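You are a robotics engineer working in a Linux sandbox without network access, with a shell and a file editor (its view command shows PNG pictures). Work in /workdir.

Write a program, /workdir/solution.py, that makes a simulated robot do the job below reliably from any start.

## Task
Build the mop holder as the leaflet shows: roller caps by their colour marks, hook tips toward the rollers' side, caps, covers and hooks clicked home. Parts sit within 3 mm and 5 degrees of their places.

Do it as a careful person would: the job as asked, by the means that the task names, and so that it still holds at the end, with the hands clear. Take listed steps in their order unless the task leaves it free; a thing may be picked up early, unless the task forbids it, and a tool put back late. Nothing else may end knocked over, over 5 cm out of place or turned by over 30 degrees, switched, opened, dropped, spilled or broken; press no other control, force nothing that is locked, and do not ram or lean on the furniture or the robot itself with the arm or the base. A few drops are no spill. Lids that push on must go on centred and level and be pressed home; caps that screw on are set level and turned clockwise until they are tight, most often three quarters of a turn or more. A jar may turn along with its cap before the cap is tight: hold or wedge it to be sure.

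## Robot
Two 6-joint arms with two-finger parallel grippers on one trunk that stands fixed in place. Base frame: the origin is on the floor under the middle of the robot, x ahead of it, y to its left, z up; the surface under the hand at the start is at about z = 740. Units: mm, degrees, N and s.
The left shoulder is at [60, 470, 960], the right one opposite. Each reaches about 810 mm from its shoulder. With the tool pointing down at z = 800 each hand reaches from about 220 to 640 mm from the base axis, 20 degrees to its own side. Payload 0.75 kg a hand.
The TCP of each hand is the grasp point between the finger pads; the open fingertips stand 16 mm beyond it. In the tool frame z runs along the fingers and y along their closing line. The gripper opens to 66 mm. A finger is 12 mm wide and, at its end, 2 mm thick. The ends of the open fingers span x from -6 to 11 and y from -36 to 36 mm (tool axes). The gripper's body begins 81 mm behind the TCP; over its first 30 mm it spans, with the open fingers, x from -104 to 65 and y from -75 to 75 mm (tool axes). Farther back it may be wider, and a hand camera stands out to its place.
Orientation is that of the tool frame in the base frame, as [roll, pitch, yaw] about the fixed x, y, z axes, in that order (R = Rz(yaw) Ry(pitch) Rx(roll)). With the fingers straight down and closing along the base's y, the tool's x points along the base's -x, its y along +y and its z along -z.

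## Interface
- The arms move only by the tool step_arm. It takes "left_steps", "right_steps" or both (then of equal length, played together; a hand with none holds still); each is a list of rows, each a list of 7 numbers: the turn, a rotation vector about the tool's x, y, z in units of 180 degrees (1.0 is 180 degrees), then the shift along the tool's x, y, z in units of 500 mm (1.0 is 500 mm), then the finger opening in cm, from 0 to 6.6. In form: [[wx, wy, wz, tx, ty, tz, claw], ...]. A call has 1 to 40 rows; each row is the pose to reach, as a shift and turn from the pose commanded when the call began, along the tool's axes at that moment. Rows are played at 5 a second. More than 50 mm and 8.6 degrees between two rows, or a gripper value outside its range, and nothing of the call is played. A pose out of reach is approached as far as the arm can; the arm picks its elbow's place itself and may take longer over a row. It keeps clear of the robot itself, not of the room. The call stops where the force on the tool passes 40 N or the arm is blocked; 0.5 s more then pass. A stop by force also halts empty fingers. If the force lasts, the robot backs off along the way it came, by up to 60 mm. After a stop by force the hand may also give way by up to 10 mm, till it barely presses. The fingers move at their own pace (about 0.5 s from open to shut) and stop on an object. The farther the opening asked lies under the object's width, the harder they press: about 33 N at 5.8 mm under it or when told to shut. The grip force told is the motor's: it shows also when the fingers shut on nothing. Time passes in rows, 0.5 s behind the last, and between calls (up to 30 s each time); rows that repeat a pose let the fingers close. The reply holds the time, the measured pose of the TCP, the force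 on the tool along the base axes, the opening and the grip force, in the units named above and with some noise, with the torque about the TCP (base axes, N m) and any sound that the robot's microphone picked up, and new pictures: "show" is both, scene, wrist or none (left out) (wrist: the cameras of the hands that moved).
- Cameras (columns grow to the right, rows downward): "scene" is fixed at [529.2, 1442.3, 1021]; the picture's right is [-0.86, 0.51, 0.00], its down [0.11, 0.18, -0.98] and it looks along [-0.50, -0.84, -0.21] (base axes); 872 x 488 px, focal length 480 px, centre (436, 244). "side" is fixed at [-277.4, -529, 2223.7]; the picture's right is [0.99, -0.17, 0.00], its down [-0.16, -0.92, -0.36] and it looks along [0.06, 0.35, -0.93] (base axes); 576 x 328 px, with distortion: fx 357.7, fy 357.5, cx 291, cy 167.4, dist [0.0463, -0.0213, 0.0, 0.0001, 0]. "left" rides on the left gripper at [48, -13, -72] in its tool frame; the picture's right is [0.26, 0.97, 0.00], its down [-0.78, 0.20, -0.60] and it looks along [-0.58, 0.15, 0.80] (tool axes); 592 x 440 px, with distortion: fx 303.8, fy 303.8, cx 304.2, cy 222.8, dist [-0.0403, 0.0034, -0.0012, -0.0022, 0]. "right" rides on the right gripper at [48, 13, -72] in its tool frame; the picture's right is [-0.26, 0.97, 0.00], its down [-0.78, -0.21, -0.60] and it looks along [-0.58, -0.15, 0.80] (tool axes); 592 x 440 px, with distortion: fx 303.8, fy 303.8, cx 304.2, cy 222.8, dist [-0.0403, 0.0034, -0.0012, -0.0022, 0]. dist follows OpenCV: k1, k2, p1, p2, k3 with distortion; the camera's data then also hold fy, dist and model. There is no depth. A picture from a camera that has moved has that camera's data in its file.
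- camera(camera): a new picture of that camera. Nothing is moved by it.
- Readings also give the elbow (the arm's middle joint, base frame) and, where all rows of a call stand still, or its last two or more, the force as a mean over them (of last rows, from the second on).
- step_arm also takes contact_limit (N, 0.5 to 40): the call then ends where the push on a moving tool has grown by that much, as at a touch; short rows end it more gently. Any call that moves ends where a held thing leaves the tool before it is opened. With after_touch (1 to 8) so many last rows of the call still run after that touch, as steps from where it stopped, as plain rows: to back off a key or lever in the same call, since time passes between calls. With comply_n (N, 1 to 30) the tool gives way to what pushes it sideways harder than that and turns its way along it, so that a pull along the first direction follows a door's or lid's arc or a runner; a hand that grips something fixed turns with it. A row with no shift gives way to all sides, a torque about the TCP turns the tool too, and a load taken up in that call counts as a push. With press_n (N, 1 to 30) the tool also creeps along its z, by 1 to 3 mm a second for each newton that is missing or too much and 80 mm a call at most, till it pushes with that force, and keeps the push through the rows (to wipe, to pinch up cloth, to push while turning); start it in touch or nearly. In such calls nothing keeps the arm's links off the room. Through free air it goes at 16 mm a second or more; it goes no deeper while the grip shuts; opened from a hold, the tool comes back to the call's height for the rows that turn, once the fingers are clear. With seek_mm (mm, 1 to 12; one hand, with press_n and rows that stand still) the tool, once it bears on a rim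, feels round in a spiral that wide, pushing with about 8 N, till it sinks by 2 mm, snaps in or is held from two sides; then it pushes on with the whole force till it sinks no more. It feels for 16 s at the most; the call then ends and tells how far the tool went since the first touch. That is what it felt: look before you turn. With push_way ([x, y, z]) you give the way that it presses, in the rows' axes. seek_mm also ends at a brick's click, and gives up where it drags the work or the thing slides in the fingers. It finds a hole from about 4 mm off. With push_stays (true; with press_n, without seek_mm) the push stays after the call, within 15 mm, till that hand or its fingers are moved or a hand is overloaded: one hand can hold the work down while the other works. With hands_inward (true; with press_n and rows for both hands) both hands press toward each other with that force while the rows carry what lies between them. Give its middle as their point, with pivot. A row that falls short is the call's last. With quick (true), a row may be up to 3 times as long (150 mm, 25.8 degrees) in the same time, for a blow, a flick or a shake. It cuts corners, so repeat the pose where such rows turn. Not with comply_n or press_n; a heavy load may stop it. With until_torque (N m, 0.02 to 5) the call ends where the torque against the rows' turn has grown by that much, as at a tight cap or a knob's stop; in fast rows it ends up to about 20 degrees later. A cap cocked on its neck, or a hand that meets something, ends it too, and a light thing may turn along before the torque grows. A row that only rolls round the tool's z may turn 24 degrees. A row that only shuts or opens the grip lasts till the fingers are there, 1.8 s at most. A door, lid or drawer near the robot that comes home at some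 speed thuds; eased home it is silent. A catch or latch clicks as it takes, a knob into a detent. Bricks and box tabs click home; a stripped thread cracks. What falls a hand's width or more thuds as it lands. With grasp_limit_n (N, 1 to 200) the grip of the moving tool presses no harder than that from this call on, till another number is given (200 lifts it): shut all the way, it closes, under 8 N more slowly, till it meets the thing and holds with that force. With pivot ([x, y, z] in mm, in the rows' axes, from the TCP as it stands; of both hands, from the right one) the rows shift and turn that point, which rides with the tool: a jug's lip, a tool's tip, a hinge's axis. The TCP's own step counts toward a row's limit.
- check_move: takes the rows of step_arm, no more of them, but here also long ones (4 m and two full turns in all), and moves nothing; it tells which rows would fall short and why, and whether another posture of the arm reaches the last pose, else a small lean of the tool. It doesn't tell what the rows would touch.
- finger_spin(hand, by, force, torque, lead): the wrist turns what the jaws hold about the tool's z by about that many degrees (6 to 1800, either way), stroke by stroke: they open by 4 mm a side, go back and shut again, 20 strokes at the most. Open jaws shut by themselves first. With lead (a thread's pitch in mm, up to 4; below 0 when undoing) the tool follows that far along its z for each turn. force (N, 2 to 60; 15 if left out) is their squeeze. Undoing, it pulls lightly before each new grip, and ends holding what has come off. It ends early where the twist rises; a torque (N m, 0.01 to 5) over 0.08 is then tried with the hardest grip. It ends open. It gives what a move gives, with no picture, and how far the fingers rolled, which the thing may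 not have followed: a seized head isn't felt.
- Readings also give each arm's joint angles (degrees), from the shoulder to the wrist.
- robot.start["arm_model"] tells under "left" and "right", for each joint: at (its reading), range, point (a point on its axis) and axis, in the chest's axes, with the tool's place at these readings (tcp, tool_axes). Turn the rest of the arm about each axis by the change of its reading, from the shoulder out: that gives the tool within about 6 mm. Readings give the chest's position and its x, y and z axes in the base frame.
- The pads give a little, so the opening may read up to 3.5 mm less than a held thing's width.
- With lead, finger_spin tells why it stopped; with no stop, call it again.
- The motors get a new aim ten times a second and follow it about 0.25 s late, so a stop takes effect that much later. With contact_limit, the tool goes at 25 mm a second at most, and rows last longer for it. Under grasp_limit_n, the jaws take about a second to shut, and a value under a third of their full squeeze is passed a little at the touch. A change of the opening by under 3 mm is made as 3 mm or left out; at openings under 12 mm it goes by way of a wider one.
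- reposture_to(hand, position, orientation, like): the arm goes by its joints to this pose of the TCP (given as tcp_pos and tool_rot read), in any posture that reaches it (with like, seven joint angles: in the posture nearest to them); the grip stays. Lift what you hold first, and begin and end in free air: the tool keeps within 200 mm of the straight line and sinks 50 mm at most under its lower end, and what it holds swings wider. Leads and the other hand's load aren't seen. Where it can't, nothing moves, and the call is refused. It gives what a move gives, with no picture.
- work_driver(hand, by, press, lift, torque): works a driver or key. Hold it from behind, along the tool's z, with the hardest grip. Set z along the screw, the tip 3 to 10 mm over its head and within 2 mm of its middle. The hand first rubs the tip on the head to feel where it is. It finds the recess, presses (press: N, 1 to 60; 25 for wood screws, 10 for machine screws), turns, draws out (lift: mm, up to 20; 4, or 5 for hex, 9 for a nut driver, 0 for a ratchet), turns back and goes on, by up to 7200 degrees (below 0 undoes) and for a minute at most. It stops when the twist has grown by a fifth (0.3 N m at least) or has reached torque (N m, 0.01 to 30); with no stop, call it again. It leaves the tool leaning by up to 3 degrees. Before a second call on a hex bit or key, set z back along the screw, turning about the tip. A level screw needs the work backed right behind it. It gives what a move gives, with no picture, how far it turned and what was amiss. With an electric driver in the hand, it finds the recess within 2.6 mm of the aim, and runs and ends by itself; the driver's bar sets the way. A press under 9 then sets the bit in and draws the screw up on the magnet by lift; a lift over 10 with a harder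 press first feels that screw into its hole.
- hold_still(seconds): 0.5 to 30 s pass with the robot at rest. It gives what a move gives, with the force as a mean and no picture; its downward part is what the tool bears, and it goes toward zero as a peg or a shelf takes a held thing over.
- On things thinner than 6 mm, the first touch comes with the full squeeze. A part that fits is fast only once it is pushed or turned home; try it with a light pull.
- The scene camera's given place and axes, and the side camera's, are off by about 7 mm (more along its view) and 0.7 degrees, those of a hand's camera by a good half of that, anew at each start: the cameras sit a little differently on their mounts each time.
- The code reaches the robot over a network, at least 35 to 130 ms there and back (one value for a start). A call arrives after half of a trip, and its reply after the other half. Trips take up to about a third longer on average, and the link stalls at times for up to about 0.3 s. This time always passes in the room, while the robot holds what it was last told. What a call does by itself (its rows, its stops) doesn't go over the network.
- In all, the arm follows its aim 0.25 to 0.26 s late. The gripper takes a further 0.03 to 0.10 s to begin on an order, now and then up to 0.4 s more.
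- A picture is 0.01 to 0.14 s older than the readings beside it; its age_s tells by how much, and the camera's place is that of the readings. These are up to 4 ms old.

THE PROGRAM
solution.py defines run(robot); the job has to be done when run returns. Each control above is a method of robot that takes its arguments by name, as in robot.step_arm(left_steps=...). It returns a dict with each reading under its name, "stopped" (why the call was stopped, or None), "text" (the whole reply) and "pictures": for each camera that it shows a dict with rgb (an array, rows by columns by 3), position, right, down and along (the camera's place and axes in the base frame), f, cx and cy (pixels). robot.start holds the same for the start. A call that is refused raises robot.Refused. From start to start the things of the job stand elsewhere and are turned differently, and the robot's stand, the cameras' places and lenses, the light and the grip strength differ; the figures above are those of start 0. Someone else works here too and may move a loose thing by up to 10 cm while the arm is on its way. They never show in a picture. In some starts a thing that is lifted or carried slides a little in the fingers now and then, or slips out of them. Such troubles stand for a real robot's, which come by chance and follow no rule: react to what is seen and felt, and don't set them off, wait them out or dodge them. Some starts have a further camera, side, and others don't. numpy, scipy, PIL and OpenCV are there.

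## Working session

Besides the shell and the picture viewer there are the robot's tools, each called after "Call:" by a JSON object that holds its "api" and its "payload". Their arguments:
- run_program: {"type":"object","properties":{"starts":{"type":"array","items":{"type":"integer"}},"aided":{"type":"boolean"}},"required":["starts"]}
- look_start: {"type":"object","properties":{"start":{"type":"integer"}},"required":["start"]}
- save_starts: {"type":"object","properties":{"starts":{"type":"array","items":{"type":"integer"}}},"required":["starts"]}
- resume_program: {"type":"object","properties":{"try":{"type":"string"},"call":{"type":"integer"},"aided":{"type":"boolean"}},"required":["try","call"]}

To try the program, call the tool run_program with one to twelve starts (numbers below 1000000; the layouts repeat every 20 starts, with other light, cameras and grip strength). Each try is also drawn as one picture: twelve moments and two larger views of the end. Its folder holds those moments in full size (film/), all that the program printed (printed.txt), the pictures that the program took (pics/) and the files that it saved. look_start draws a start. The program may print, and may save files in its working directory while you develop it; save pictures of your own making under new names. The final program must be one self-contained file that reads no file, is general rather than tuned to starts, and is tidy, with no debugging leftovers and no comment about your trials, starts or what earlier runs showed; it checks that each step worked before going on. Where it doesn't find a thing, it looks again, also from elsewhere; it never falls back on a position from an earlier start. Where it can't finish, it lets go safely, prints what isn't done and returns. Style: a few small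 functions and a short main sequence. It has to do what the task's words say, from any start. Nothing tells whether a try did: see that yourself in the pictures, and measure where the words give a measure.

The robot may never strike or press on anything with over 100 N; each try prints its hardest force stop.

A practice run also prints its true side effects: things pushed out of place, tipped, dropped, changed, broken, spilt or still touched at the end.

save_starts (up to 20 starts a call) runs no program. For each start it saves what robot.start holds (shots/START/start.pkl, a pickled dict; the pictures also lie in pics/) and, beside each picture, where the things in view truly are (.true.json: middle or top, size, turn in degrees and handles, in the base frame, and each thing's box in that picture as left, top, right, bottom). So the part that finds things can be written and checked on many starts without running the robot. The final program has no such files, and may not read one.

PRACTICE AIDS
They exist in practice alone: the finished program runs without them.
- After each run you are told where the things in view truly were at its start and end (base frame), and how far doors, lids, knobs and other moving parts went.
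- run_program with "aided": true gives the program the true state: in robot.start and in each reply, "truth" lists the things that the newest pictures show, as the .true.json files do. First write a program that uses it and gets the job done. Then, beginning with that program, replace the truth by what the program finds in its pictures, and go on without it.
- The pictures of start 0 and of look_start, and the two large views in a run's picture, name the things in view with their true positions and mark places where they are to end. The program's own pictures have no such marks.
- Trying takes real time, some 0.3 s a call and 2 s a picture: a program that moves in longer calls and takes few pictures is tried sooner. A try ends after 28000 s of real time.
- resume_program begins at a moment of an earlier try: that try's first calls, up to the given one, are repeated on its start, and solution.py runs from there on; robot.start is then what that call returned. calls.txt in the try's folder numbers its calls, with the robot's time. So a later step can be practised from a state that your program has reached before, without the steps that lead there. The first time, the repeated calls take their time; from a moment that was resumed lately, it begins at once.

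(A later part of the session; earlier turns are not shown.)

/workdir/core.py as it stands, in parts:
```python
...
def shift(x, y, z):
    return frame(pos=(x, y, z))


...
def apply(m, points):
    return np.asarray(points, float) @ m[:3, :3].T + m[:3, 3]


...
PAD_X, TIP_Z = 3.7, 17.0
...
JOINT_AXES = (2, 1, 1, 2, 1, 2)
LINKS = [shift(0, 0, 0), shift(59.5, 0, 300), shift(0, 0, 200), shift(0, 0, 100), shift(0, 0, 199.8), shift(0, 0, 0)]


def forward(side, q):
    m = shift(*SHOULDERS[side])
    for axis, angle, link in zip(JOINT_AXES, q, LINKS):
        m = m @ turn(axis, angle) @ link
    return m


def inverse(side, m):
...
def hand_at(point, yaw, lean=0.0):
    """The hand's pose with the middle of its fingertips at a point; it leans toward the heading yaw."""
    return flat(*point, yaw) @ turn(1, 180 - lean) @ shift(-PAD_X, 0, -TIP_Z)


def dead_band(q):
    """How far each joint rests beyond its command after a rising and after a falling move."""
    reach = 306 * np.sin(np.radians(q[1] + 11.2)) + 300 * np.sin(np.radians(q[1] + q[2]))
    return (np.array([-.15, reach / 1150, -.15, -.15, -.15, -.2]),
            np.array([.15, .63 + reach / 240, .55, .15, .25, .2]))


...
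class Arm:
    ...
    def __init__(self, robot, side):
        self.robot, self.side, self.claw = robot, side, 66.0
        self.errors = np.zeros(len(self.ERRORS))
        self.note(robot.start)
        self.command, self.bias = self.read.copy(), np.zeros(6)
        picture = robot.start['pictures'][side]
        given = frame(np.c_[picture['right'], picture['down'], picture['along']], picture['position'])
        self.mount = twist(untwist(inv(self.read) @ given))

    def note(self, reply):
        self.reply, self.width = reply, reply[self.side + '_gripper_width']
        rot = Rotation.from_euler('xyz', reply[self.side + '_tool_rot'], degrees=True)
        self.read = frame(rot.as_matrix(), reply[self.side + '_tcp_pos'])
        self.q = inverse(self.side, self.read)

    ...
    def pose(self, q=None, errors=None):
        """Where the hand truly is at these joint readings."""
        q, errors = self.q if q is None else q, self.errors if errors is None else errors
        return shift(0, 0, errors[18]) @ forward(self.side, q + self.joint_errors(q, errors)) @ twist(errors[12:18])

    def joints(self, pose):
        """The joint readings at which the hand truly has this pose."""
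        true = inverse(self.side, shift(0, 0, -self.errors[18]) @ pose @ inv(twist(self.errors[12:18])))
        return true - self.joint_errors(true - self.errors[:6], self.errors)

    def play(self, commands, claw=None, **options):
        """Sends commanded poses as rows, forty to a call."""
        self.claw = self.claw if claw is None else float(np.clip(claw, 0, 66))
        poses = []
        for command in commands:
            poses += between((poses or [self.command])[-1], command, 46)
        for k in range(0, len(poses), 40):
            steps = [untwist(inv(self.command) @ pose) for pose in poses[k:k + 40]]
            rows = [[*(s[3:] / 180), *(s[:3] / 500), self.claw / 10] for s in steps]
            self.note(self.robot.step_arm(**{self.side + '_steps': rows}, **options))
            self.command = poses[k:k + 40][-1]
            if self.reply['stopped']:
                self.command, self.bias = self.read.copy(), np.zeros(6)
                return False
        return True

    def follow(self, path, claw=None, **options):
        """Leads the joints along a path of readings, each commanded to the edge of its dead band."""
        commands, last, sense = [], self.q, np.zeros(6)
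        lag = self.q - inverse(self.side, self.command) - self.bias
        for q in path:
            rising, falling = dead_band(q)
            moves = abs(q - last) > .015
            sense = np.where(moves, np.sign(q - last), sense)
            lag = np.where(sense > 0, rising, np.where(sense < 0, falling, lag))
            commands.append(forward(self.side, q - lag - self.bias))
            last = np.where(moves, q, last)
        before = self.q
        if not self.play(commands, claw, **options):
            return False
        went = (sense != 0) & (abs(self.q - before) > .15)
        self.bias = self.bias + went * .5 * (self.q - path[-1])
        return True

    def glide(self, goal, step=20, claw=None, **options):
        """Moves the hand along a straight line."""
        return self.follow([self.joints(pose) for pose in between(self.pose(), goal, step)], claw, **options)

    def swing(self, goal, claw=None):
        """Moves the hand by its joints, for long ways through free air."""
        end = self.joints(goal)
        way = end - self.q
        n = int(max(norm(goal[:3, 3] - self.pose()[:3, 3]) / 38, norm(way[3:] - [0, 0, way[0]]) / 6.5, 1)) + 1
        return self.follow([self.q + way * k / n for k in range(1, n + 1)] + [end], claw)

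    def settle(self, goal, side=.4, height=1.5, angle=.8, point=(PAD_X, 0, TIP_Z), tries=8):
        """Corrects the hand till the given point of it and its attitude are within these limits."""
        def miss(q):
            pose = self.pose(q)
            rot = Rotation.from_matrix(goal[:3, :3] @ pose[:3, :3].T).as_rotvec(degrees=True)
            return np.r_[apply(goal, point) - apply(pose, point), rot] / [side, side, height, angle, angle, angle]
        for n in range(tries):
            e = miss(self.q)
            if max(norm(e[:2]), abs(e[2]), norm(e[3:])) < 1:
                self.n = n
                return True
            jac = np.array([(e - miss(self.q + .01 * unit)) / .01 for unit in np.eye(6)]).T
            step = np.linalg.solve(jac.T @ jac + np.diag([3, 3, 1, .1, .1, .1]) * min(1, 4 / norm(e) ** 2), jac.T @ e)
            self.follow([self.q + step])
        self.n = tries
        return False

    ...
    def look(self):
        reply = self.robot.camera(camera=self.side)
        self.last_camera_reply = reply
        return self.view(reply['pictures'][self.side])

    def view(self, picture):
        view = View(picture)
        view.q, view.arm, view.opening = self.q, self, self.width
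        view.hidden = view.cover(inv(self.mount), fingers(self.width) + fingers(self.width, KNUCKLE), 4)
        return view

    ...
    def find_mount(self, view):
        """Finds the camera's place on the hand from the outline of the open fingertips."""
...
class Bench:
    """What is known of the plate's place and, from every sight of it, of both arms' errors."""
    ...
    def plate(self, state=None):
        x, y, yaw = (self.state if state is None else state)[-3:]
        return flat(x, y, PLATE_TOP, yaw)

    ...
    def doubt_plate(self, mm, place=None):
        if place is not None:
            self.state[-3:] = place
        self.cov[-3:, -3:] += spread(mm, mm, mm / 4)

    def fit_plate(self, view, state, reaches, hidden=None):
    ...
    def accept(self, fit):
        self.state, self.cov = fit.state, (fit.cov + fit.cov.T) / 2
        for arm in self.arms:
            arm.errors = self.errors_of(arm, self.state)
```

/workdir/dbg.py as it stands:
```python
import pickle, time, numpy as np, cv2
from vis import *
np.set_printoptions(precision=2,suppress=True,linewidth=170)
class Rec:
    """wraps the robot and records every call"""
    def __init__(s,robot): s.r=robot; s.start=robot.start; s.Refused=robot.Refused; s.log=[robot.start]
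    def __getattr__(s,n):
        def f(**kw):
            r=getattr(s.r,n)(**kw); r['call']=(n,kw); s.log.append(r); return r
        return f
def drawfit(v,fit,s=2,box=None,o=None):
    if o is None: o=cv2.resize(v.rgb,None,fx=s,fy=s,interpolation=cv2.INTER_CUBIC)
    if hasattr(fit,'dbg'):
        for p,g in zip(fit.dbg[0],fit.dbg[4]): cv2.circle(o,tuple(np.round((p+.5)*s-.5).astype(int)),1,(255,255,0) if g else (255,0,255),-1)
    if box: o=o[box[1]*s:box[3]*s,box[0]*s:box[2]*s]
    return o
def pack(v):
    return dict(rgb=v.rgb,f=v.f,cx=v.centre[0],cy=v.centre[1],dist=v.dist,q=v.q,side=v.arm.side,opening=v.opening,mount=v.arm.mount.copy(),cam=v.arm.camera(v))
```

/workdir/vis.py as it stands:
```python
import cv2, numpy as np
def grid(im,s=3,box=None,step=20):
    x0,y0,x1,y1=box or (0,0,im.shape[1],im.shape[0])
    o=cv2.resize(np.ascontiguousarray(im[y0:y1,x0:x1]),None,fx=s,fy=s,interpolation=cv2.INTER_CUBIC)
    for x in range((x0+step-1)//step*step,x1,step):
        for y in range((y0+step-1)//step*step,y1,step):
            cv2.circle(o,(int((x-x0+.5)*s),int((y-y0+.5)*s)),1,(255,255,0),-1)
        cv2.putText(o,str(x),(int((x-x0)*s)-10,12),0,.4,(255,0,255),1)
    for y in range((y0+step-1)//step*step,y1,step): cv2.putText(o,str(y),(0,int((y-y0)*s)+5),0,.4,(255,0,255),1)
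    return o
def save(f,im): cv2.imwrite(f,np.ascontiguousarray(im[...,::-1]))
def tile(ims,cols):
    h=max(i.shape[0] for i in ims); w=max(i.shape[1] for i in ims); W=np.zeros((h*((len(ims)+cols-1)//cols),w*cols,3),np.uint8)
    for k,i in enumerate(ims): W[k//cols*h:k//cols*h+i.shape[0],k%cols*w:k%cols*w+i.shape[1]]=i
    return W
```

View /workdir/v/c.png

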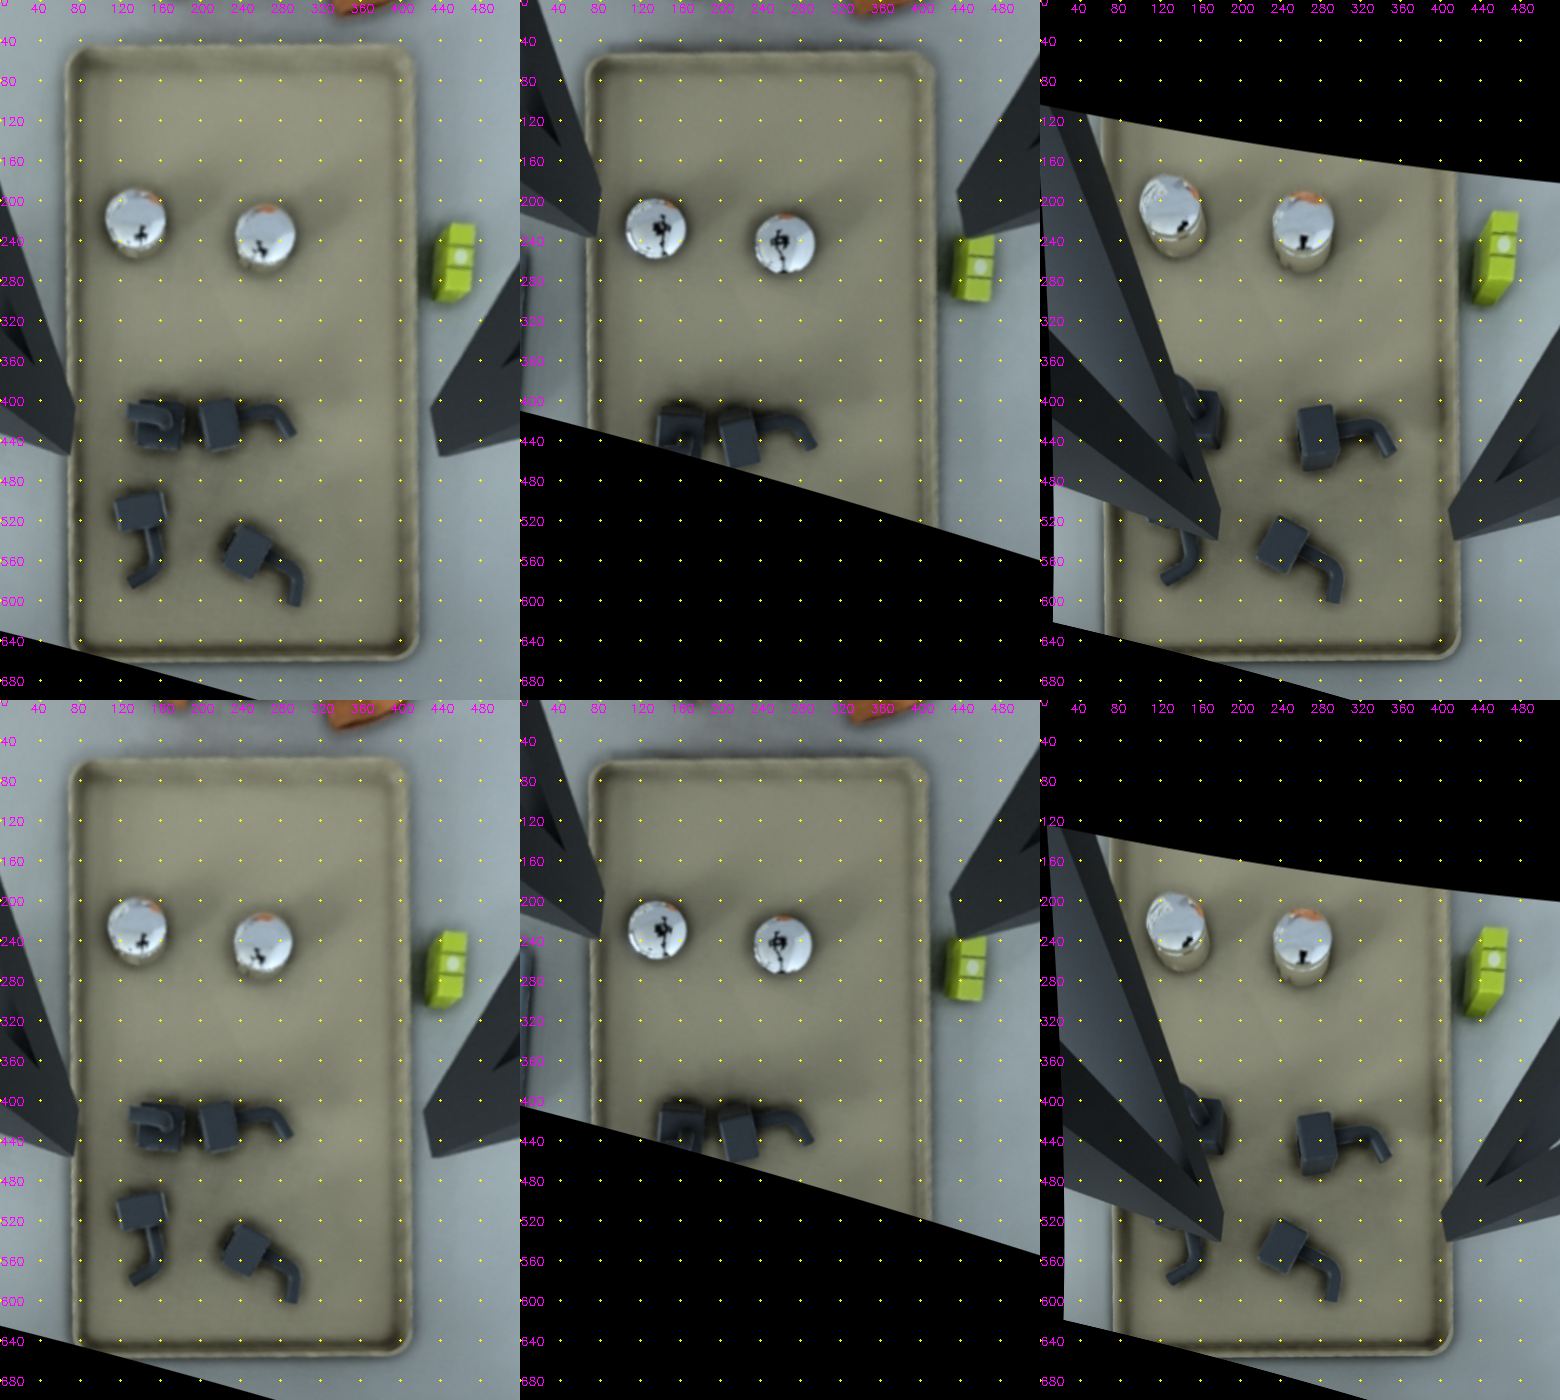

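```bash
cd /workdir; cat t2.out | tail -3
cat > t4.py <<'E'
import pickle,json,glob
from core import *
from dbg import *
for s in range(20):
    st=pickle.load(open(f'shots/{s}/start.pkl','rb'))
    seen={}
    for f in glob.glob(f'shots/{s}/pics/*.true.json')+glob.glob(f'shots/{s}/*.true.json'):
        j=json.load(open(f)); j=j if isinstance(j,list) else j.get('things',j)
        for t in j:
            c=t.get('centre',t.get('middle'))
            if 'hook' in t['name'] or 'plate' in t['name'] or 'level' in t['name']: seen[tuple(c)]=(t['name'][:5],[int(x) for x in c],int(t['yaw']),t['tilt'])
    print(s,list(seen.values()))
log,shots,st=pickle.load(open('runs/008_start0/log.pkl','rb'))
print(log[3]['text']); print(log[3].keys())
E
python t4.py
```

```text
3 40 0.3813773068044293 [20.54 20.96 15.05  0.59  3.06 -2.93 30.63  6.89 71.07 10.99] [array([ 309.88, -414.68,   61.23,    1.04]), array([ 332.54, -370.74,   10.72,    0.9 ]), array([ 294.15, -416.9 , -100.43,    1.24]), array([ 294.88, -337.29,  -84.83,    0.57])]
2 40 0.32774898285995757 [20.77 21.11 15.16  0.83  3.09 -2.9  30.49  7.19 71.41 10.71] [array([ 309.86, -414.57,   61.34,    0.94]), array([ 332.48, -370.55,   10.88,    0.86]), array([ 294.11, -416.95, -100.37,    1.13]), array([ 294.89, -336.89,  -84.78,   -0.17])]
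[-10.39 -10.56   0.  ] [10.39 13.14 43.65]
0 [('mop h', [427, -80, 763], -94, 0), ('spiri', [444, -530, 747], 176, 0), ('cloth', [310, -377, 755], -173, 90), ('cloth', [297, -437, 755], -122, 90)]
1 [('mop h', [548, 14, 763], -100, 0), ('spiri', [535, -268, 751], -19, 0), ('cloth', [330, -292, 766], -82, 0), ('cloth', [333, -372, 766], -98, 0)]
2 [('mop h', [475, -92, 763], -78, 0), ('spiri', [535, -502, 751], -94, 0), ('cloth', [340, -396, 755], 21, 90), ('cloth', [350, -453, 755], -149, 90)]
3 [('mop h', [491, -85, 763], 65, 0), ('spiri', [539, -507, 751], 179, 0), ('cloth', [372, -371, 755], 81, 90), ('cloth', [380, -472, 755], -18, 90)]
4 [('mop h', [553, -15, 763], 89, 0), ('spiri', [376, -481, 747], -19, 0), ('cloth', [396, -335, 766], -84, 0), ('cloth', [396, -415, 766], -100, 0)]
5 [('mop h', [500, -80, 763], -89, 0), ('spiri', [541, -456, 751], -28, 0), ('cloth', [341, -378, 755], 1, 90), ('cloth', [371, -491, 755], -28, 90)]
6 [('mop h', [441, 31, 763], 91, 0), ('spiri', [482, -291, 751], 18, 0), ('cloth', [310, -261, 755], 178, 90), ('cloth', [304, -342, 755], 167, 90)]
7 [('mop h', [573, 14, 763], -105, 0), ('spiri', [600, -275, 751], 15, 0), ('cloth', [415, -321, 755], 141, 90), ('cloth', [378, -392, 755], -174, 90)]
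8 [('mop h', [458, 36, 763], -118, 0), ('spiri', [462, -433, 747], 148, 0), ('cloth', [348, -257, 755], 11, 90), ('cloth', [345, -400, 755], 35, 89)]
9 [('mop h', [533, -81, 763], -97, 0), ('spiri', [529, -464, 751], 63, 0), ('cloth', [369, -389, 755], 39, 90), ('cloth', [352, -535, 751], -168, 90)]
10 [('mop h', [550, -15, 763], 78, 0), ('spiri', [382, -369, 751], 142, 0), ('cloth', [446, -320, 755], -56, 90), ('cloth', [373, -428, 755], 107, 90)]
11 [('mop h', [435, -35, 763], -84, 0), ('spiri', [384, -309, 751], -20, 0), ('cloth', [296, -335, 766], -84, 0), ('cloth', [296, -415, 766], -100, 0)]
12 [('mop h', [474, 8, 763], -99, 0), ('spiri', [351, -431, 747], -129, 0), ('cloth', [308, -261, 755], -5, 90), ('cloth', [301, -349, 755], -172, 90)]
13 [('mop h', [516, -27, 763], -88, 0), ('spiri', [518, -348, 751], -153, 0), ('cloth', [345, -340, 755], 169, 90), ('cloth', [389, -389, 755], -77, 90)]
14 [('mop h', [506, -24, 763], 51, 0), ('spiri', [595, -347, 751], 22, 0), ('cloth', [416, -357, 755], -55, 90), ('cloth', [398, -413, 755], 144, 90)]
15 [('mop h', [484, -84, 763], -76, 0), ('spiri', [544, -439, 751], -139, 0), ('cloth', [356, -403, 755], -110, 90), ('cloth', [347, -482, 755], -173, 90)]
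16 [('mop h', [541, -78, 763], -105, 0), ('spiri', [451, -475, 751], 7, 0), ('cloth', [361, -362, 755], -12, 90), ('cloth', [387, -471, 755], 64, 90)]
17 [('mop h', [595, -73, 763], -90, 0), ('spiri', [605, -425, 751], -78, 0), ('cloth', [396, -385, 766], -84, 0), ('cloth', [396, -465, 766], -100, 0)]
18 [('mop h', [542, -34, 763], -94, 0), ('spiri', [526, -414, 751], 81, 0), ('cloth', [353, -356, 755], -8, 90), ('cloth', [386, -403, 755], 39, 90)]
19 [('mop h', [507, -28, 763], -87, 0), ('spiri', [345, -444, 751], 159, 0), ('cloth', [286, -303, 755], 19, 90), ('cloth', [296, -415, 766], -100, 0)]
clock: 4.4
left_tcp_pos: [304.3, 379.6, 972.1]
left_tool_rot: [-179.3, 1.1, -179.9]
left_force: [3.9, -1.7, 1.9]
left_wrist_torque: [0.02, 0.15, 0.06]
left_gripper_width: 66.0
left_finger_force: 0.1
left_joint angles: [20.1, -16.7, 0.0, 124.7, 0.3, 70.7, 20.1]
left_elbow: [33.1, 480.0, 1264.1]
right_tcp_pos: [409.2, -139.2, 921.6]
right_tool_rot: [179.2, -14.2, -179.7]
right_force: [0.6, -0.2, 2.0]
right_wrist_torque: [-0.13, 0.13, 0.01]
right_gripper_width: 66.0
right_finger_force: 0.0
right_joint angles: [39.5, 35.2, 0.0, 65.4, 9.6, 90.0, 38.4]
right_elbow: [231.0, -329.0, 1170.9]
right joints allow a turn about the tool's z of: [130.0, -210.0]
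chest position: [-0.1, -0.0, 960.0]
chest axes: [[1.0, 0.0, 0.0], [0.0, 1.0, 0.0], [0.0, 0.0, 1.0]]
dict_keys(['stopped', 'text', 'clock', 'left_tcp_pos', 'left_tool_rot', 'left_force', 'left_wrist_torque', 'left_gripper_width', 'left_finger_force', 'left_joint angles', 'left_elbow', 'right_tcp_pos', 'right_tool_rot', 'right_force', 'right_wrist_torque', 'right_gripper_width', 'right_finger_force', 'right_joint angles', 'right_elbow', "right joints allow a turn about the tool's z of", 'chest position', 'chest axes', 'truth', 'pictures', 'call'])
```

```bash
cd /workdir; python - <<'E'
s=open('core.py').read()
s=s.replace("""        self.command, self.bias = self.read.copy(), np.zeros(6)
        picture""","""        self.command, self.bias = self.read.copy(), np.zeros(6)
        picture""")
s=s.replace("""            if self.reply['stopped']:
                self.command, self.bias = self.read.copy(), np.zeros(6)
                return False
        return True
""","""            if self.reply['stopped']:
                self.command = self.read.copy()
                return False
        return True

    def resync(self):
        \"\"\"Gives the arm an absolute command, so that the steps that follow start from a known one.\"\"\"
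        self.command = forward(self.side, self.q - np.mean(dead_band(self.q), 0) - self.bias)
        angles = Rotation.from_matrix(self.command[:3, :3]).as_euler('xyz', degrees=True)
        self.note(self.robot.reposture_to(hand=self.side, position=self.command[:3, 3].tolist(),
                                          orientation=angles.tolist(), like=self.reply[self.side + '_joint angles']))

    def room(self, pose):
        \"\"\"By how many degrees the joints stay within their useful range at this pose.\"\"\"
        q = self.joints(pose)
        return min((q - LOWEST).min(), (HIGHEST - q).min())
""")
s=s.replace("""        went = (sense != 0) & (abs(self.q - before) > .15)
        self.bias = self.bias + went * .5 * (self.q - path[-1])""","""        went = (sense != 0) & (abs(self.q - before) > .15)
        self.bias = np.clip(self.bias + went * .5 * np.clip(self.q - path[-1], -1, 1), -2, 2)""")
s=s.replace("""            self.follow([self.q + step])""","""            self.follow([self.q + step / max(1, abs(step).max() / 3)])""")
s=s.replace("""def forward(side, q):""","""LOWEST, HIGHEST = np.array([-120, -60, 30, -120, 15, -170]), np.array([120, 67, 165, 120, 120, 170])


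def forward(side, q):""").replace("shift(0, 0, 0)]\n\n\nLOWEST","shift(0, 0, 0)]\nLOWEST")
s=s.replace("""        end = self.joints(goal)
""","""        assert self.room(goal) > 0, ('reach', goal, self.joints(goal))
        end = self.joints(goal)
""")
open('core.py','w').write(s)
E
cat > solution.py <<'E'
import sys; sys.path.insert(0,'/workdir')
from core import *
from dbg import *
def run(robot):
    robot=Rec(robot); B=Bench(robot); L,R=B.arms; shots=[]; press=[]
    tr=robot.start['truth']; P=tr[0]; B.doubt_plate(0,[*P['centre'][:2],P['yaw']]); px,py=P['centre'][:2]
    for a in (L,R):
        print(a.find_mount(a.view(robot.start['pictures'][a.side])),a.mount_fit.share,a.mount[:3,3]); q=a.q; a.resync(); print('sync',a.q-q,a.reply['clock'],a.reply['stopped'])
    R.swing(hand_at((300,-380,950),0))
    def shot(a,p,yaw,lean,tag,st=False):
        g=hand_at(p,yaw,lean)
        if a.room(g)<=0: print('skip',p,yaw,lean); return
        a.swing(g)
        e0=a.pose()[:3,3]-g[:3,3]
        if st: ok=a.settle(g); print('  settle',ok,a.n,e0,a.pose()[:3,3]-g[:3,3],a.bias)
        v=a.look()
        if tag=='plate':
            f=B.fit_plate(v,B.state,(30,24,18,12,8,5,3,2,2)); print(a.side,f.hits,'%.2f'%f.share,f.innov,B.plate(f.state)[:2,3],f.state[-1])
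            if f.share>.6: B.accept(f)
        shots.append((tag,pack(v))); return v
    a=L
    for p,yaw,lean in (((400,100,900),0,-10),((380,60,850),-40,10),((430,80,830),40,-5),((400,120,840),-80,15),((440,90,830),0,0),((440,90,830),-90,0)):
        shot(a,(p[0]+px-427,p[1],p[2]),yaw,lean,'plate',True)
    print(a.errors)
    for n in (3,9):
        h=tr[n]['centre']
        for yaw,lean,z in ((0,0,800),(-90,0,785),(0,20,785),(60,25,785),(-60,-15,790)): shot(a,(h[0],h[1],z),yaw,lean,'roller' if n==3 else 'cap')
    def rec(tag):
        r=a.reply; press.append((tag,a.q,inverse('left',a.command),r['left_force'],r['left_wrist_torque']))
        print(tag,apply(a.pose(),(PAD_X,0,TIP_Z)),'cmd-read',a.command[:3,3]-a.read[:3,3],r['left_force'],r['stopped'],r['clock'])
    for p,yaw,lean in (((320,60),0,0),((320,0),-60,20)):
        a.swing(hand_at((*p,830),yaw,lean),0); g=hand_at((*p,750),yaw,lean); a.glide(g); a.settle(g); rec('hover')
        a.glide(hand_at((*p,738),yaw,lean),3); rec('touch')
        for k in range(9):
            c=shift(0,0,-6)@a.command; a.play([c,c,c]); rec('p%d'%k)
            if a.reply['left_force'][2]>26 or a.reply['stopped']: break
        a.glide(hand_at((*p,760),yaw,lean),5); rec('up')
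        a.resync(); rec('sync')
        a.glide(hand_at((*p,742),yaw,lean),3); rec('near')
        way=(a.pose()[:3,:3].T@[0,0,-1]).tolist()
        for n in (3,10,25):
            a.play([a.command]*10,press_n=n,push_way=way); rec('press%d'%n); print(a.reply['text'].split('left_tcp')[0],[ (k,v) for k,v in a.reply.items() if k not in robot.start and k not in('call','text')])
        a.play([a.command]*3); rec('still')
        a.play([shift(0,0,30)@a.command]); rec('up30')
        a.resync(); rec('sync')
        a.glide(hand_at((*p,830),yaw,lean))
    pickle.dump((robot.log,shots,B.state,press),open('log.pkl','wb'))
E
```

```text
(no output)
```

Call:
{"api": "run_program", "payload": {"starts": [0], "aided": true}}

```text
start 0: the program ran to its end; ended at 143 s after 99 calls; force stops 1, the hardest at 40 N; side effects: none; picture: runs/009_start0/film.png
truly, at the start (base frame, mm): mop holder plate middle [427.0, -80.0, 763.0], turned -94.0 degrees; rubber roller middle [290.0, 325.0, 756.0], turned 90.0 degrees; rubber roller middle [290.0, 275.0, 756.0], turned 90.0 degrees; rubber roller middle [290.0, 225.0, 756.0], turned 90.0 degrees; rubber roller middle [365.0, 342.0, 756.0], turned 143.0 degrees; rubber roller middle [335.0, 276.0, 756.0], turned 8.0 degrees; rubber roller middle [350.0, 225.0, 756.0], turned 90.0 degrees; spirit level middle [444.0, -530.0, 747.0], turned 176.0 degrees; red roller cap middle [490.0, 325.0, 752.0], turned 90.0 degrees; red roller cap middle [430.0, 325.0, 752.0], turned 90.0 degrees; blue roller cap middle [495.0, 176.0, 748.0], turned 105.0 degrees; blue roller cap middle [400.0, 213.0, 752.0], turned -95.0 degrees; green roller cap middle [524.0, 270.0, 752.0], turned -152.0 degrees; green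 roller cap middle [430.0, 275.0, 752.0], turned 90.0 degrees; cloth hook middle [310.0, -377.0, 755.0], turned -173.0 degrees; cloth hook middle [297.0, -437.0, 755.0], turned -122.0 degrees
truly, at the end (base frame, mm): mop holder plate middle [427.0, -80.0, 763.0], turned -94.0 degrees; rubber roller middle [290.0, 325.0, 756.0], turned 90.0 degrees; rubber roller middle [290.0, 275.0, 756.0], turned 90.0 degrees; rubber roller middle [290.0, 225.0, 756.0], turned 90.0 degrees; rubber roller middle [365.0, 342.0, 756.0], turned 143.0 degrees; rubber roller middle [335.0, 276.0, 756.0], turned 8.0 degrees; rubber roller middle [350.0, 225.0, 756.0], turned 90.0 degrees; spirit level middle [444.0, -530.0, 747.0], turned 176.0 degrees; red roller cap middle [490.0, 325.0, 752.0], turned 90.0 degrees; red roller cap middle [430.0, 325.0, 752.0], turned 90.0 degrees; blue roller cap middle [495.0, 176.0, 748.0], turned 105.0 degrees; blue roller cap middle [400.0, 213.0, 752.0], turned -95.0 degrees; green roller cap middle [524.0, 270.0, 752.0], turned -152.0 degrees; green roller cap middle [430.0, 275.0, 752.0], turned 90.0 degrees; cloth hook middle [310.0, -377.0, 755.0], turned -173.0 degrees; cloth hook middle [297.0, -437.0, 755.0], turned -122.0 degrees
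sured one 105.9
clock: 105.9
 [('left_mean force', [-8.15, 15.21, 20.74]), ('right_mean force', [0.4, 0.2, -0.25]), ("left joints allow a turn about the tool's z of", [230.0, -120.0]), ('stops so far', '1, the hardest at 40 N'), ('stopped in row 6 (left hand)', 'the force on the tool passed its limit at 40 N (the readings are from after the stop); the commanded pose is now the measured one')]
still [318.58  59.06 740.04] cmd-read [ 0.2 -0.4  0.1] [1.1, -2.9, 0.1] None 107.1
up30 [317.33  61.31 758.57] cmd-read [ 1.4 -2.5 11.6] [2.6, -5.1, -3.0] None 107.9
sync [316.9   61.32 758.88] cmd-read [ 3.42 -5.57 12.78] [0.2, 0.7, -0.3] None 108.8
hover [319.51  -0.08 750.17] cmd-read [ 4.46 -6.33 21.42] [1.5, -1.9, -2.9] None 121.2
touch [319.2   -0.59 741.87] cmd-read [ 3.33 -4.25  1.05] [-6.3, 11.5, 11.7] None 122.8
p0 [320.07  -2.43 741.68] cmd-read [ 2.53 -2.55 -4.75] [-7.6, 12.8, 18.6] None 124.1
p1 [320.84  -4.07 741.68] cmd-read [  1.83  -1.05 -10.75] [-9.1, 15.8, 23.0] None 125.3
p2 [322.11  -5.91 741.79] cmd-read [  0.63   0.65 -16.85] [-11.3, 20.4, 29.1] None 126.5
up [320.23   0.7  754.77] cmd-read [ 3.43 -5.53 24.57] [3.0, -5.2, -3.3] None 127.9
sync [320.02   1.02 754.67] cmd-read [ 2.34 -6.02 13.91] [0.5, 0.1, 1.0] None 128.7
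near [319.09   0.46 741.88] cmd-read [ 1.43 -6.62  5.75] [-3.1, 6.1, 5.5] None 130.3
press3 [318.92  -0.5  741.78] cmd-read [ 1.63 -5.72  5.85] [-2.5, 5.2, 5.9] None 133.1
clock: 133.1
 [('left_mean force', [-2.68, 6.13, 5.15]), ('right_mean force', [0.12, 0.06, -0.06]), ("left joints allow a turn about the tool's z of", [170.0, -170.0]), ('stops so far', '1, the hardest at 40 N')]
press10 [319.77  -1.91 741.88] cmd-read [ 0.83 -4.42  5.75] [-4.3, 8.5, 11.3] None 135.7
clock: 135.7
 [('left_mean force', [-4.2, 9.1, 11.43]), ('right_mean force', [0.11, 0.16, -0.07]), ("left joints allow a turn about the tool's z of", [170.0, -170.0]), ('stops so far', '1, the hardest at 40 N')]
press25 [321.49  -5.44 741.79] cmd-read [-0.77 -1.12  5.85] [-9.2, 19.3, 26.0] None 138.3
clock: 138.3
 [('left_mean force', [-9.63, 18.5, 24.78]), ('right_mean force', [0.04, 0.15, -0.06]), ("left joints allow a turn about the tool's z of", [170.0, -170.0]), ('stops so far', '1, the hardest at 40 N')]
still [321.61  -5.77 741.79] cmd-read [-0.87 -0.82  5.85] [-9.2, 18.4, 24.7] None 139.5
up30 [319.52  -2.27 741.88] cmd-read [ 1.03 -3.92 35.75] [1.0, -1.5, 0.0] None 140.3
sync [319.29  -1.62 741.68] cmd-read [ 2.66 -6.97 14.18] [0.0, 0.3, -0.4] None 141.1
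```

```bash
cd /workdir; grep -v "^clock\|^ \[" runs/009_start0/printed.txt | cut -c1-200 | head -60; cat > t4.py <<'E'
import pickle
from core import *
from dbg import *
log,shots,st,press=pickle.load(open('runs/009_start0/log.pkl','rb'))
def jac(q):
    m=forward('left',q); J=[]
    for u in np.eye(6):
        n=forward('left',q+.001*u); J.append(np.r_[(n[:3,3]-m[:3,3])/1000,Rotation.from_matrix(n[:3,:3]@m[:3,:3].T).as_rotvec()]/np.radians(.001))
    return np.array(J).T
for tag,q,c,F,T in press: print('%8s'%tag,'c-q',c-q,'tau',-jac(q).T@np.r_[F,T])
save('v/a.png',tile([s['rgb'] for t,s in shots if t in('roller','cap')],4))
E
python t4.py
```

```text
True 0.9702380952380952 [ 50.54 -11.7  -70.61]
sync [-0.04 -0.02  0.02  0.14 -0.02 -0.05] 0.8 None
True 0.9872611464968153 [ 46.2   12.44 -61.8 ]
sync [ 0.02 -0.02  0.01 -0.06  0.09  0.02] 1.7 None
  settle False 8 [ 0.   0.9 -1. ] [0.2 0.1 2.6] [ 0.03 -0.06  0.09  0.1   0.09 -0.2 ]
left 222 0.98 [ 5.24 -1.68  3.09  0.35 -1.01 -0.03] [423.24 -78.5 ] -94.00404769716951
  settle True 4 [-0.8  -0.61  0.6 ] [-0.09 -0.11  0.41] [-0.01 -0.11  0.17  0.11 -0.06 -0.08]
left 260 0.92 [-0.48  0.33 -0.67 -0.34  0.17 -0.01] [425.08 -79.44] -94.0020206107886
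  settle True 3 [-0.42  0.26  0.69] [ 0.18 -0.25 -0.81] [-0.   -0.09  0.    0.08 -0.04 -0.09]
left 241 0.95 [-0.17  0.05  0.15  0.33 -0.08 -0.06] [425.2  -79.36] -93.72548745678542
  settle True 2 [-1.18  0.22 -1.14] [ 0.12  0.32 -0.04] [-0.03 -0.07  0.08  0.11 -0.23 -0.15]
left 381 0.97 [ 0.04  0.4   0.58 -0.01 -0.14 -0.13] [424.99 -78.58] -93.92357401712786
  settle True 1 [-0.85  1.78 -0.73] [-0.04  0.08 -0.23] [ 0.02 -0.14  0.31  0.15 -0.32 -0.09]
left 291 0.97 [-0.01  0.01  0.07  0.08  0.03  0.04] [425.06 -78.42] -93.86557499916184
  settle True 2 [-1.47 -1.31 -0.49] [ 0.04 -0.21  0.41] [-0.05 -0.12  0.29  0.07 -0.25  0.09]
left 448 0.95 [-0.29  0.27 -0.26  0.08  0.04  0.03] [424.54 -77.92] -93.87984263494039
[ 0.07 -0.11  0.31  0.42  0.58 -0.29 -0.    0.06  0.01 -0.11  0.03 -0.01 -0.42 -0.13 -0.13 -0.25 -0.05 -0.01  0.57]
hover [319.89  59.95 750.33] cmd-read [ 6.72 -8.91 23.92] [0.0, 1.8, -2.7] None 90.7
touch [320.12  61.   739.53] cmd-read [ 1.73 -0.85 -0.18] [-1.1, 0.3, 13.2] None 92.3
p0 [320.25  60.9  739.53] cmd-read [ 1.63 -0.75 -6.18] [-5.4, 4.5, 21.7] None 93.5
p1 [320.35  60.88 739.42] cmd-read [  1.53  -0.75 -12.08] [-7.0, 11.0, 30.2] None 94.7
up [320.02  61.69 756.03] cmd-read [  6.3  -10.65  27.1 ] [-0.7, 1.2, -3.2] None 96.3
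sync [319.69  61.06 757.13] cmd-read [ 3.19 -4.72 11.96] [0.5, -1.0, -0.4] None 97.1
near [318.74  61.32 741.36] cmd-read [ 3.14 -6.68  5.63] [-2.9, 5.0, 1.4] None 99.0
press3 [319.16  60.49 739.75] cmd-read [ 2.74 -5.88  7.23] [-1.8, 3.8, 2.6] None 101.6
press10 [319.37  60.09 739.65] cmd-read [ 2.54 -5.48  7.33] [-5.2, 7.6, 7.2] None 104.2
press25 [318.81  58.63 740.13] cmd-read [0. 0. 0.] [-1.1, 1.4, 0.8] stopped in row 6 (left hand): the force on the tool passed its limit at 40 N (the readings are from after the stop); the commanded p
still [318.58  59.06 740.04] cmd-read [ 0.2 -0.4  0.1] [1.1, -2.9, 0.1] None 107.1
up30 [317.33  61.31 758.57] cmd-read [ 1.4 -2.5 11.6] [2.6, -5.1, -3.0] None 107.9
sync [316.9   61.32 758.88] cmd-read [ 3.42 -5.57 12.78] [0.2, 0.7, -0.3] None 108.8
hover [319.51  -0.08 750.17] cmd-read [ 4.46 -6.33 21.42] [1.5, -1.9, -2.9] None 121.2
touch [319.2   -0.59 741.87] cmd-read [ 3.33 -4.25  1.05] [-6.3, 11.5, 11.7] None 122.8
p0 [320.07  -2.43 741.68] cmd-read [ 2.53 -2.55 -4.75] [-7.6, 12.8, 18.6] None 124.1
p1 [320.84  -4.07 741.68] cmd-read [  1.83  -1.05 -10.75] [-9.1, 15.8, 23.0] None 125.3
p2 [322.11  -5.91 741.79] cmd-read [  0.63   0.65 -16.85] [-11.3, 20.4, 29.1] None 126.5
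up [320.23   0.7  754.77] cmd-read [ 3.43 -5.53 24.57] [3.0, -5.2, -3.3] None 127.9
sync [320.02   1.02 754.67] cmd-read [ 2.34 -6.02 13.91] [0.5, 0.1, 1.0] None 128.7
near [319.09   0.46 741.88] cmd-read [ 1.43 -6.62  5.75] [-3.1, 6.1, 5.5] None 130.3
press3 [318.92  -0.5  741.78] cmd-read [ 1.63 -5.72  5.85] [-2.5, 5.2, 5.9] None 133.1
press10 [319.77  -1.91 741.88] cmd-read [ 0.83 -4.42  5.75] [-4.3, 8.5, 11.3] None 135.7
press25 [321.49  -5.44 741.79] cmd-read [-0.77 -1.12  5.85] [-9.2, 19.3, 26.0] None 138.3
still [321.61  -5.77 741.79] cmd-read [-0.87 -0.82  5.85] [-9.2, 18.4, 24.7] None 139.5
up30 [319.52  -2.27 741.88] cmd-read [ 1.03 -3.92 35.75] [1.0, -1.5, 0.0] None 140.3
sync [319.29  -1.62 741.68] cmd-read [ 2.66 -6.97 14.18] [0.0, 0.3, -0.4] None 141.1
   hover c-q [ 0.13 -2.52 -0.48 -0.09 -0.03  0.33] tau [-0.48 -1.42 -1.04 -0.16 -0.11  0.01]
   touch c-q [ 0.13  0.03 -0.   -0.04 -0.5   0.17] tau [ 0.37  6.03  2.6   0.22 -0.4   0.01]
      p0 c-q [ 0.16  0.75 -0.05 -0.15 -1.12  0.17] tau [ 1.08  8.78  2.19  0.41 -1.76 -0.04]
      p1 c-q [ 0.13  1.51 -0.17 -0.08 -1.67  0.  ] tau [ 0.04 11.51  1.68  0.11 -3.14 -0.04]
      up c-q [ 0.06 -2.65 -0.94 -0.35  0.48 -0.23] tau [ 0.01 -1.62 -1.1  -0.06 -0.08 -0.04]
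    sync c-q [-0.01 -1.29 -0.2   0.09 -0.1  -0.03] tau [ 0.09 -0.14  0.16 -0.06  0.07 -0.03]
    near c-q [-0.14 -0.26 -0.79  0.09 -0.35 -0.32] tau [-0.08 -0.64 -2.02 -0.08 -1.31 -0.04]
  press3 c-q [-0.12 -0.51 -0.65  0.06 -0.09 -0.28] tau [-0.26  0.33 -1.05 -0.07 -0.92  0.  ]
 press10 c-q [-0.11 -0.59 -0.51  0.06 -0.15 -0.27] tau [ 0.14  1.48 -1.95  0.02 -2.    0.01]
 press25 c-q [0. 0. 0. 0. 0. 0.] tau [ 0.07  0.22 -0.3   0.05 -0.17  0.02]
   still c-q [-0.02 -0.02  0.01  0.04 -0.13 -0.04] tau [0.29 0.52 1.04 0.11 0.46 0.01]
    up30 c-q [-0.02 -1.22 -0.27  0.02  0.77 -0.04] tau [ 0.26 -0.27  1.53  0.13  1.28 -0.  ]
    sync c-q [-0.02 -1.34 -0.29  0.02 -0.14  0.01] tau [-0.24 -0.25 -0.27 -0.15 -0.11 -0.03]
   hover c-q [ 0.09 -2.27  0.09  0.01 -0.35  0.44] tau [-0.23 -0.97  0.18  0.02  0.37  0.03]
   touch c-q [ 0.05  0.26 -0.42  0.2  -1.06 -0.2 ] tau [-0.02  3.44 -1.84  0.02 -1.87  0.02]
      p0 c-q [ 0.09  0.88 -0.4   0.08 -1.2   0.03] tau [ 0.26  6.56 -0.72  0.09 -1.94  0.03]
      p1 c-q [ 0.11  1.57 -0.47  0.04 -1.31  0.07] tau [ 0.2   8.21 -0.77  0.05 -2.3   0.01]
      p2 c-q [ 0.08  2.22 -0.44  0.03 -1.49  0.05] tau [ 0.09 10.49 -0.91 -0.02 -2.8  -0.03]
      up c-q [ 0.01 -2.69  0.04  0.12  0.45 -0.07] tau [-0.05 -0.5   1.44 -0.01  1.04 -0.  ]
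    sync c-q [-0.09 -1.31 -0.26  0.02 -0.19  0.01] tau [-0.24  0.43  0.22 -0.07 -0.04 -0.03]
    near c-q [-0.16 -0.2  -0.61 -0.29 -0.52  0.34] tau [-0.1   1.34 -1.27 -0.04 -1.14 -0.02]
  press3 c-q [-0.09 -0.25 -0.6  -0.26 -0.29  0.28] tau [-0.18  1.77 -0.73 -0.02 -0.91  0.02]
 press10 c-q [-0.1  -0.33 -0.53 -0.27  0.13  0.28] tau [-0.16  3.84 -0.68  0.01 -1.31  0.01]
 press25 c-q [-0.07 -0.63 -0.2  -0.33  0.89  0.35] tau [-0.66  9.23 -1.05 -0.09 -2.63  0.02]
   still c-q [-0.06 -0.64 -0.2  -0.34  1.01  0.37] tau [-0.45  8.69 -1.12 -0.08 -2.57  0.02]
    up30 c-q [-0.05 -4.14 -0.06 -0.26  2.96  0.31] tau [-0.08  0.59  0.92 -0.02  0.56 -0.01]
    sync c-q [-0.11 -1.3  -0.25  0.04 -0.42 -0.02] tau [-0.02 -0.39 -0.34 -0.09 -0.2  -0.07]
```

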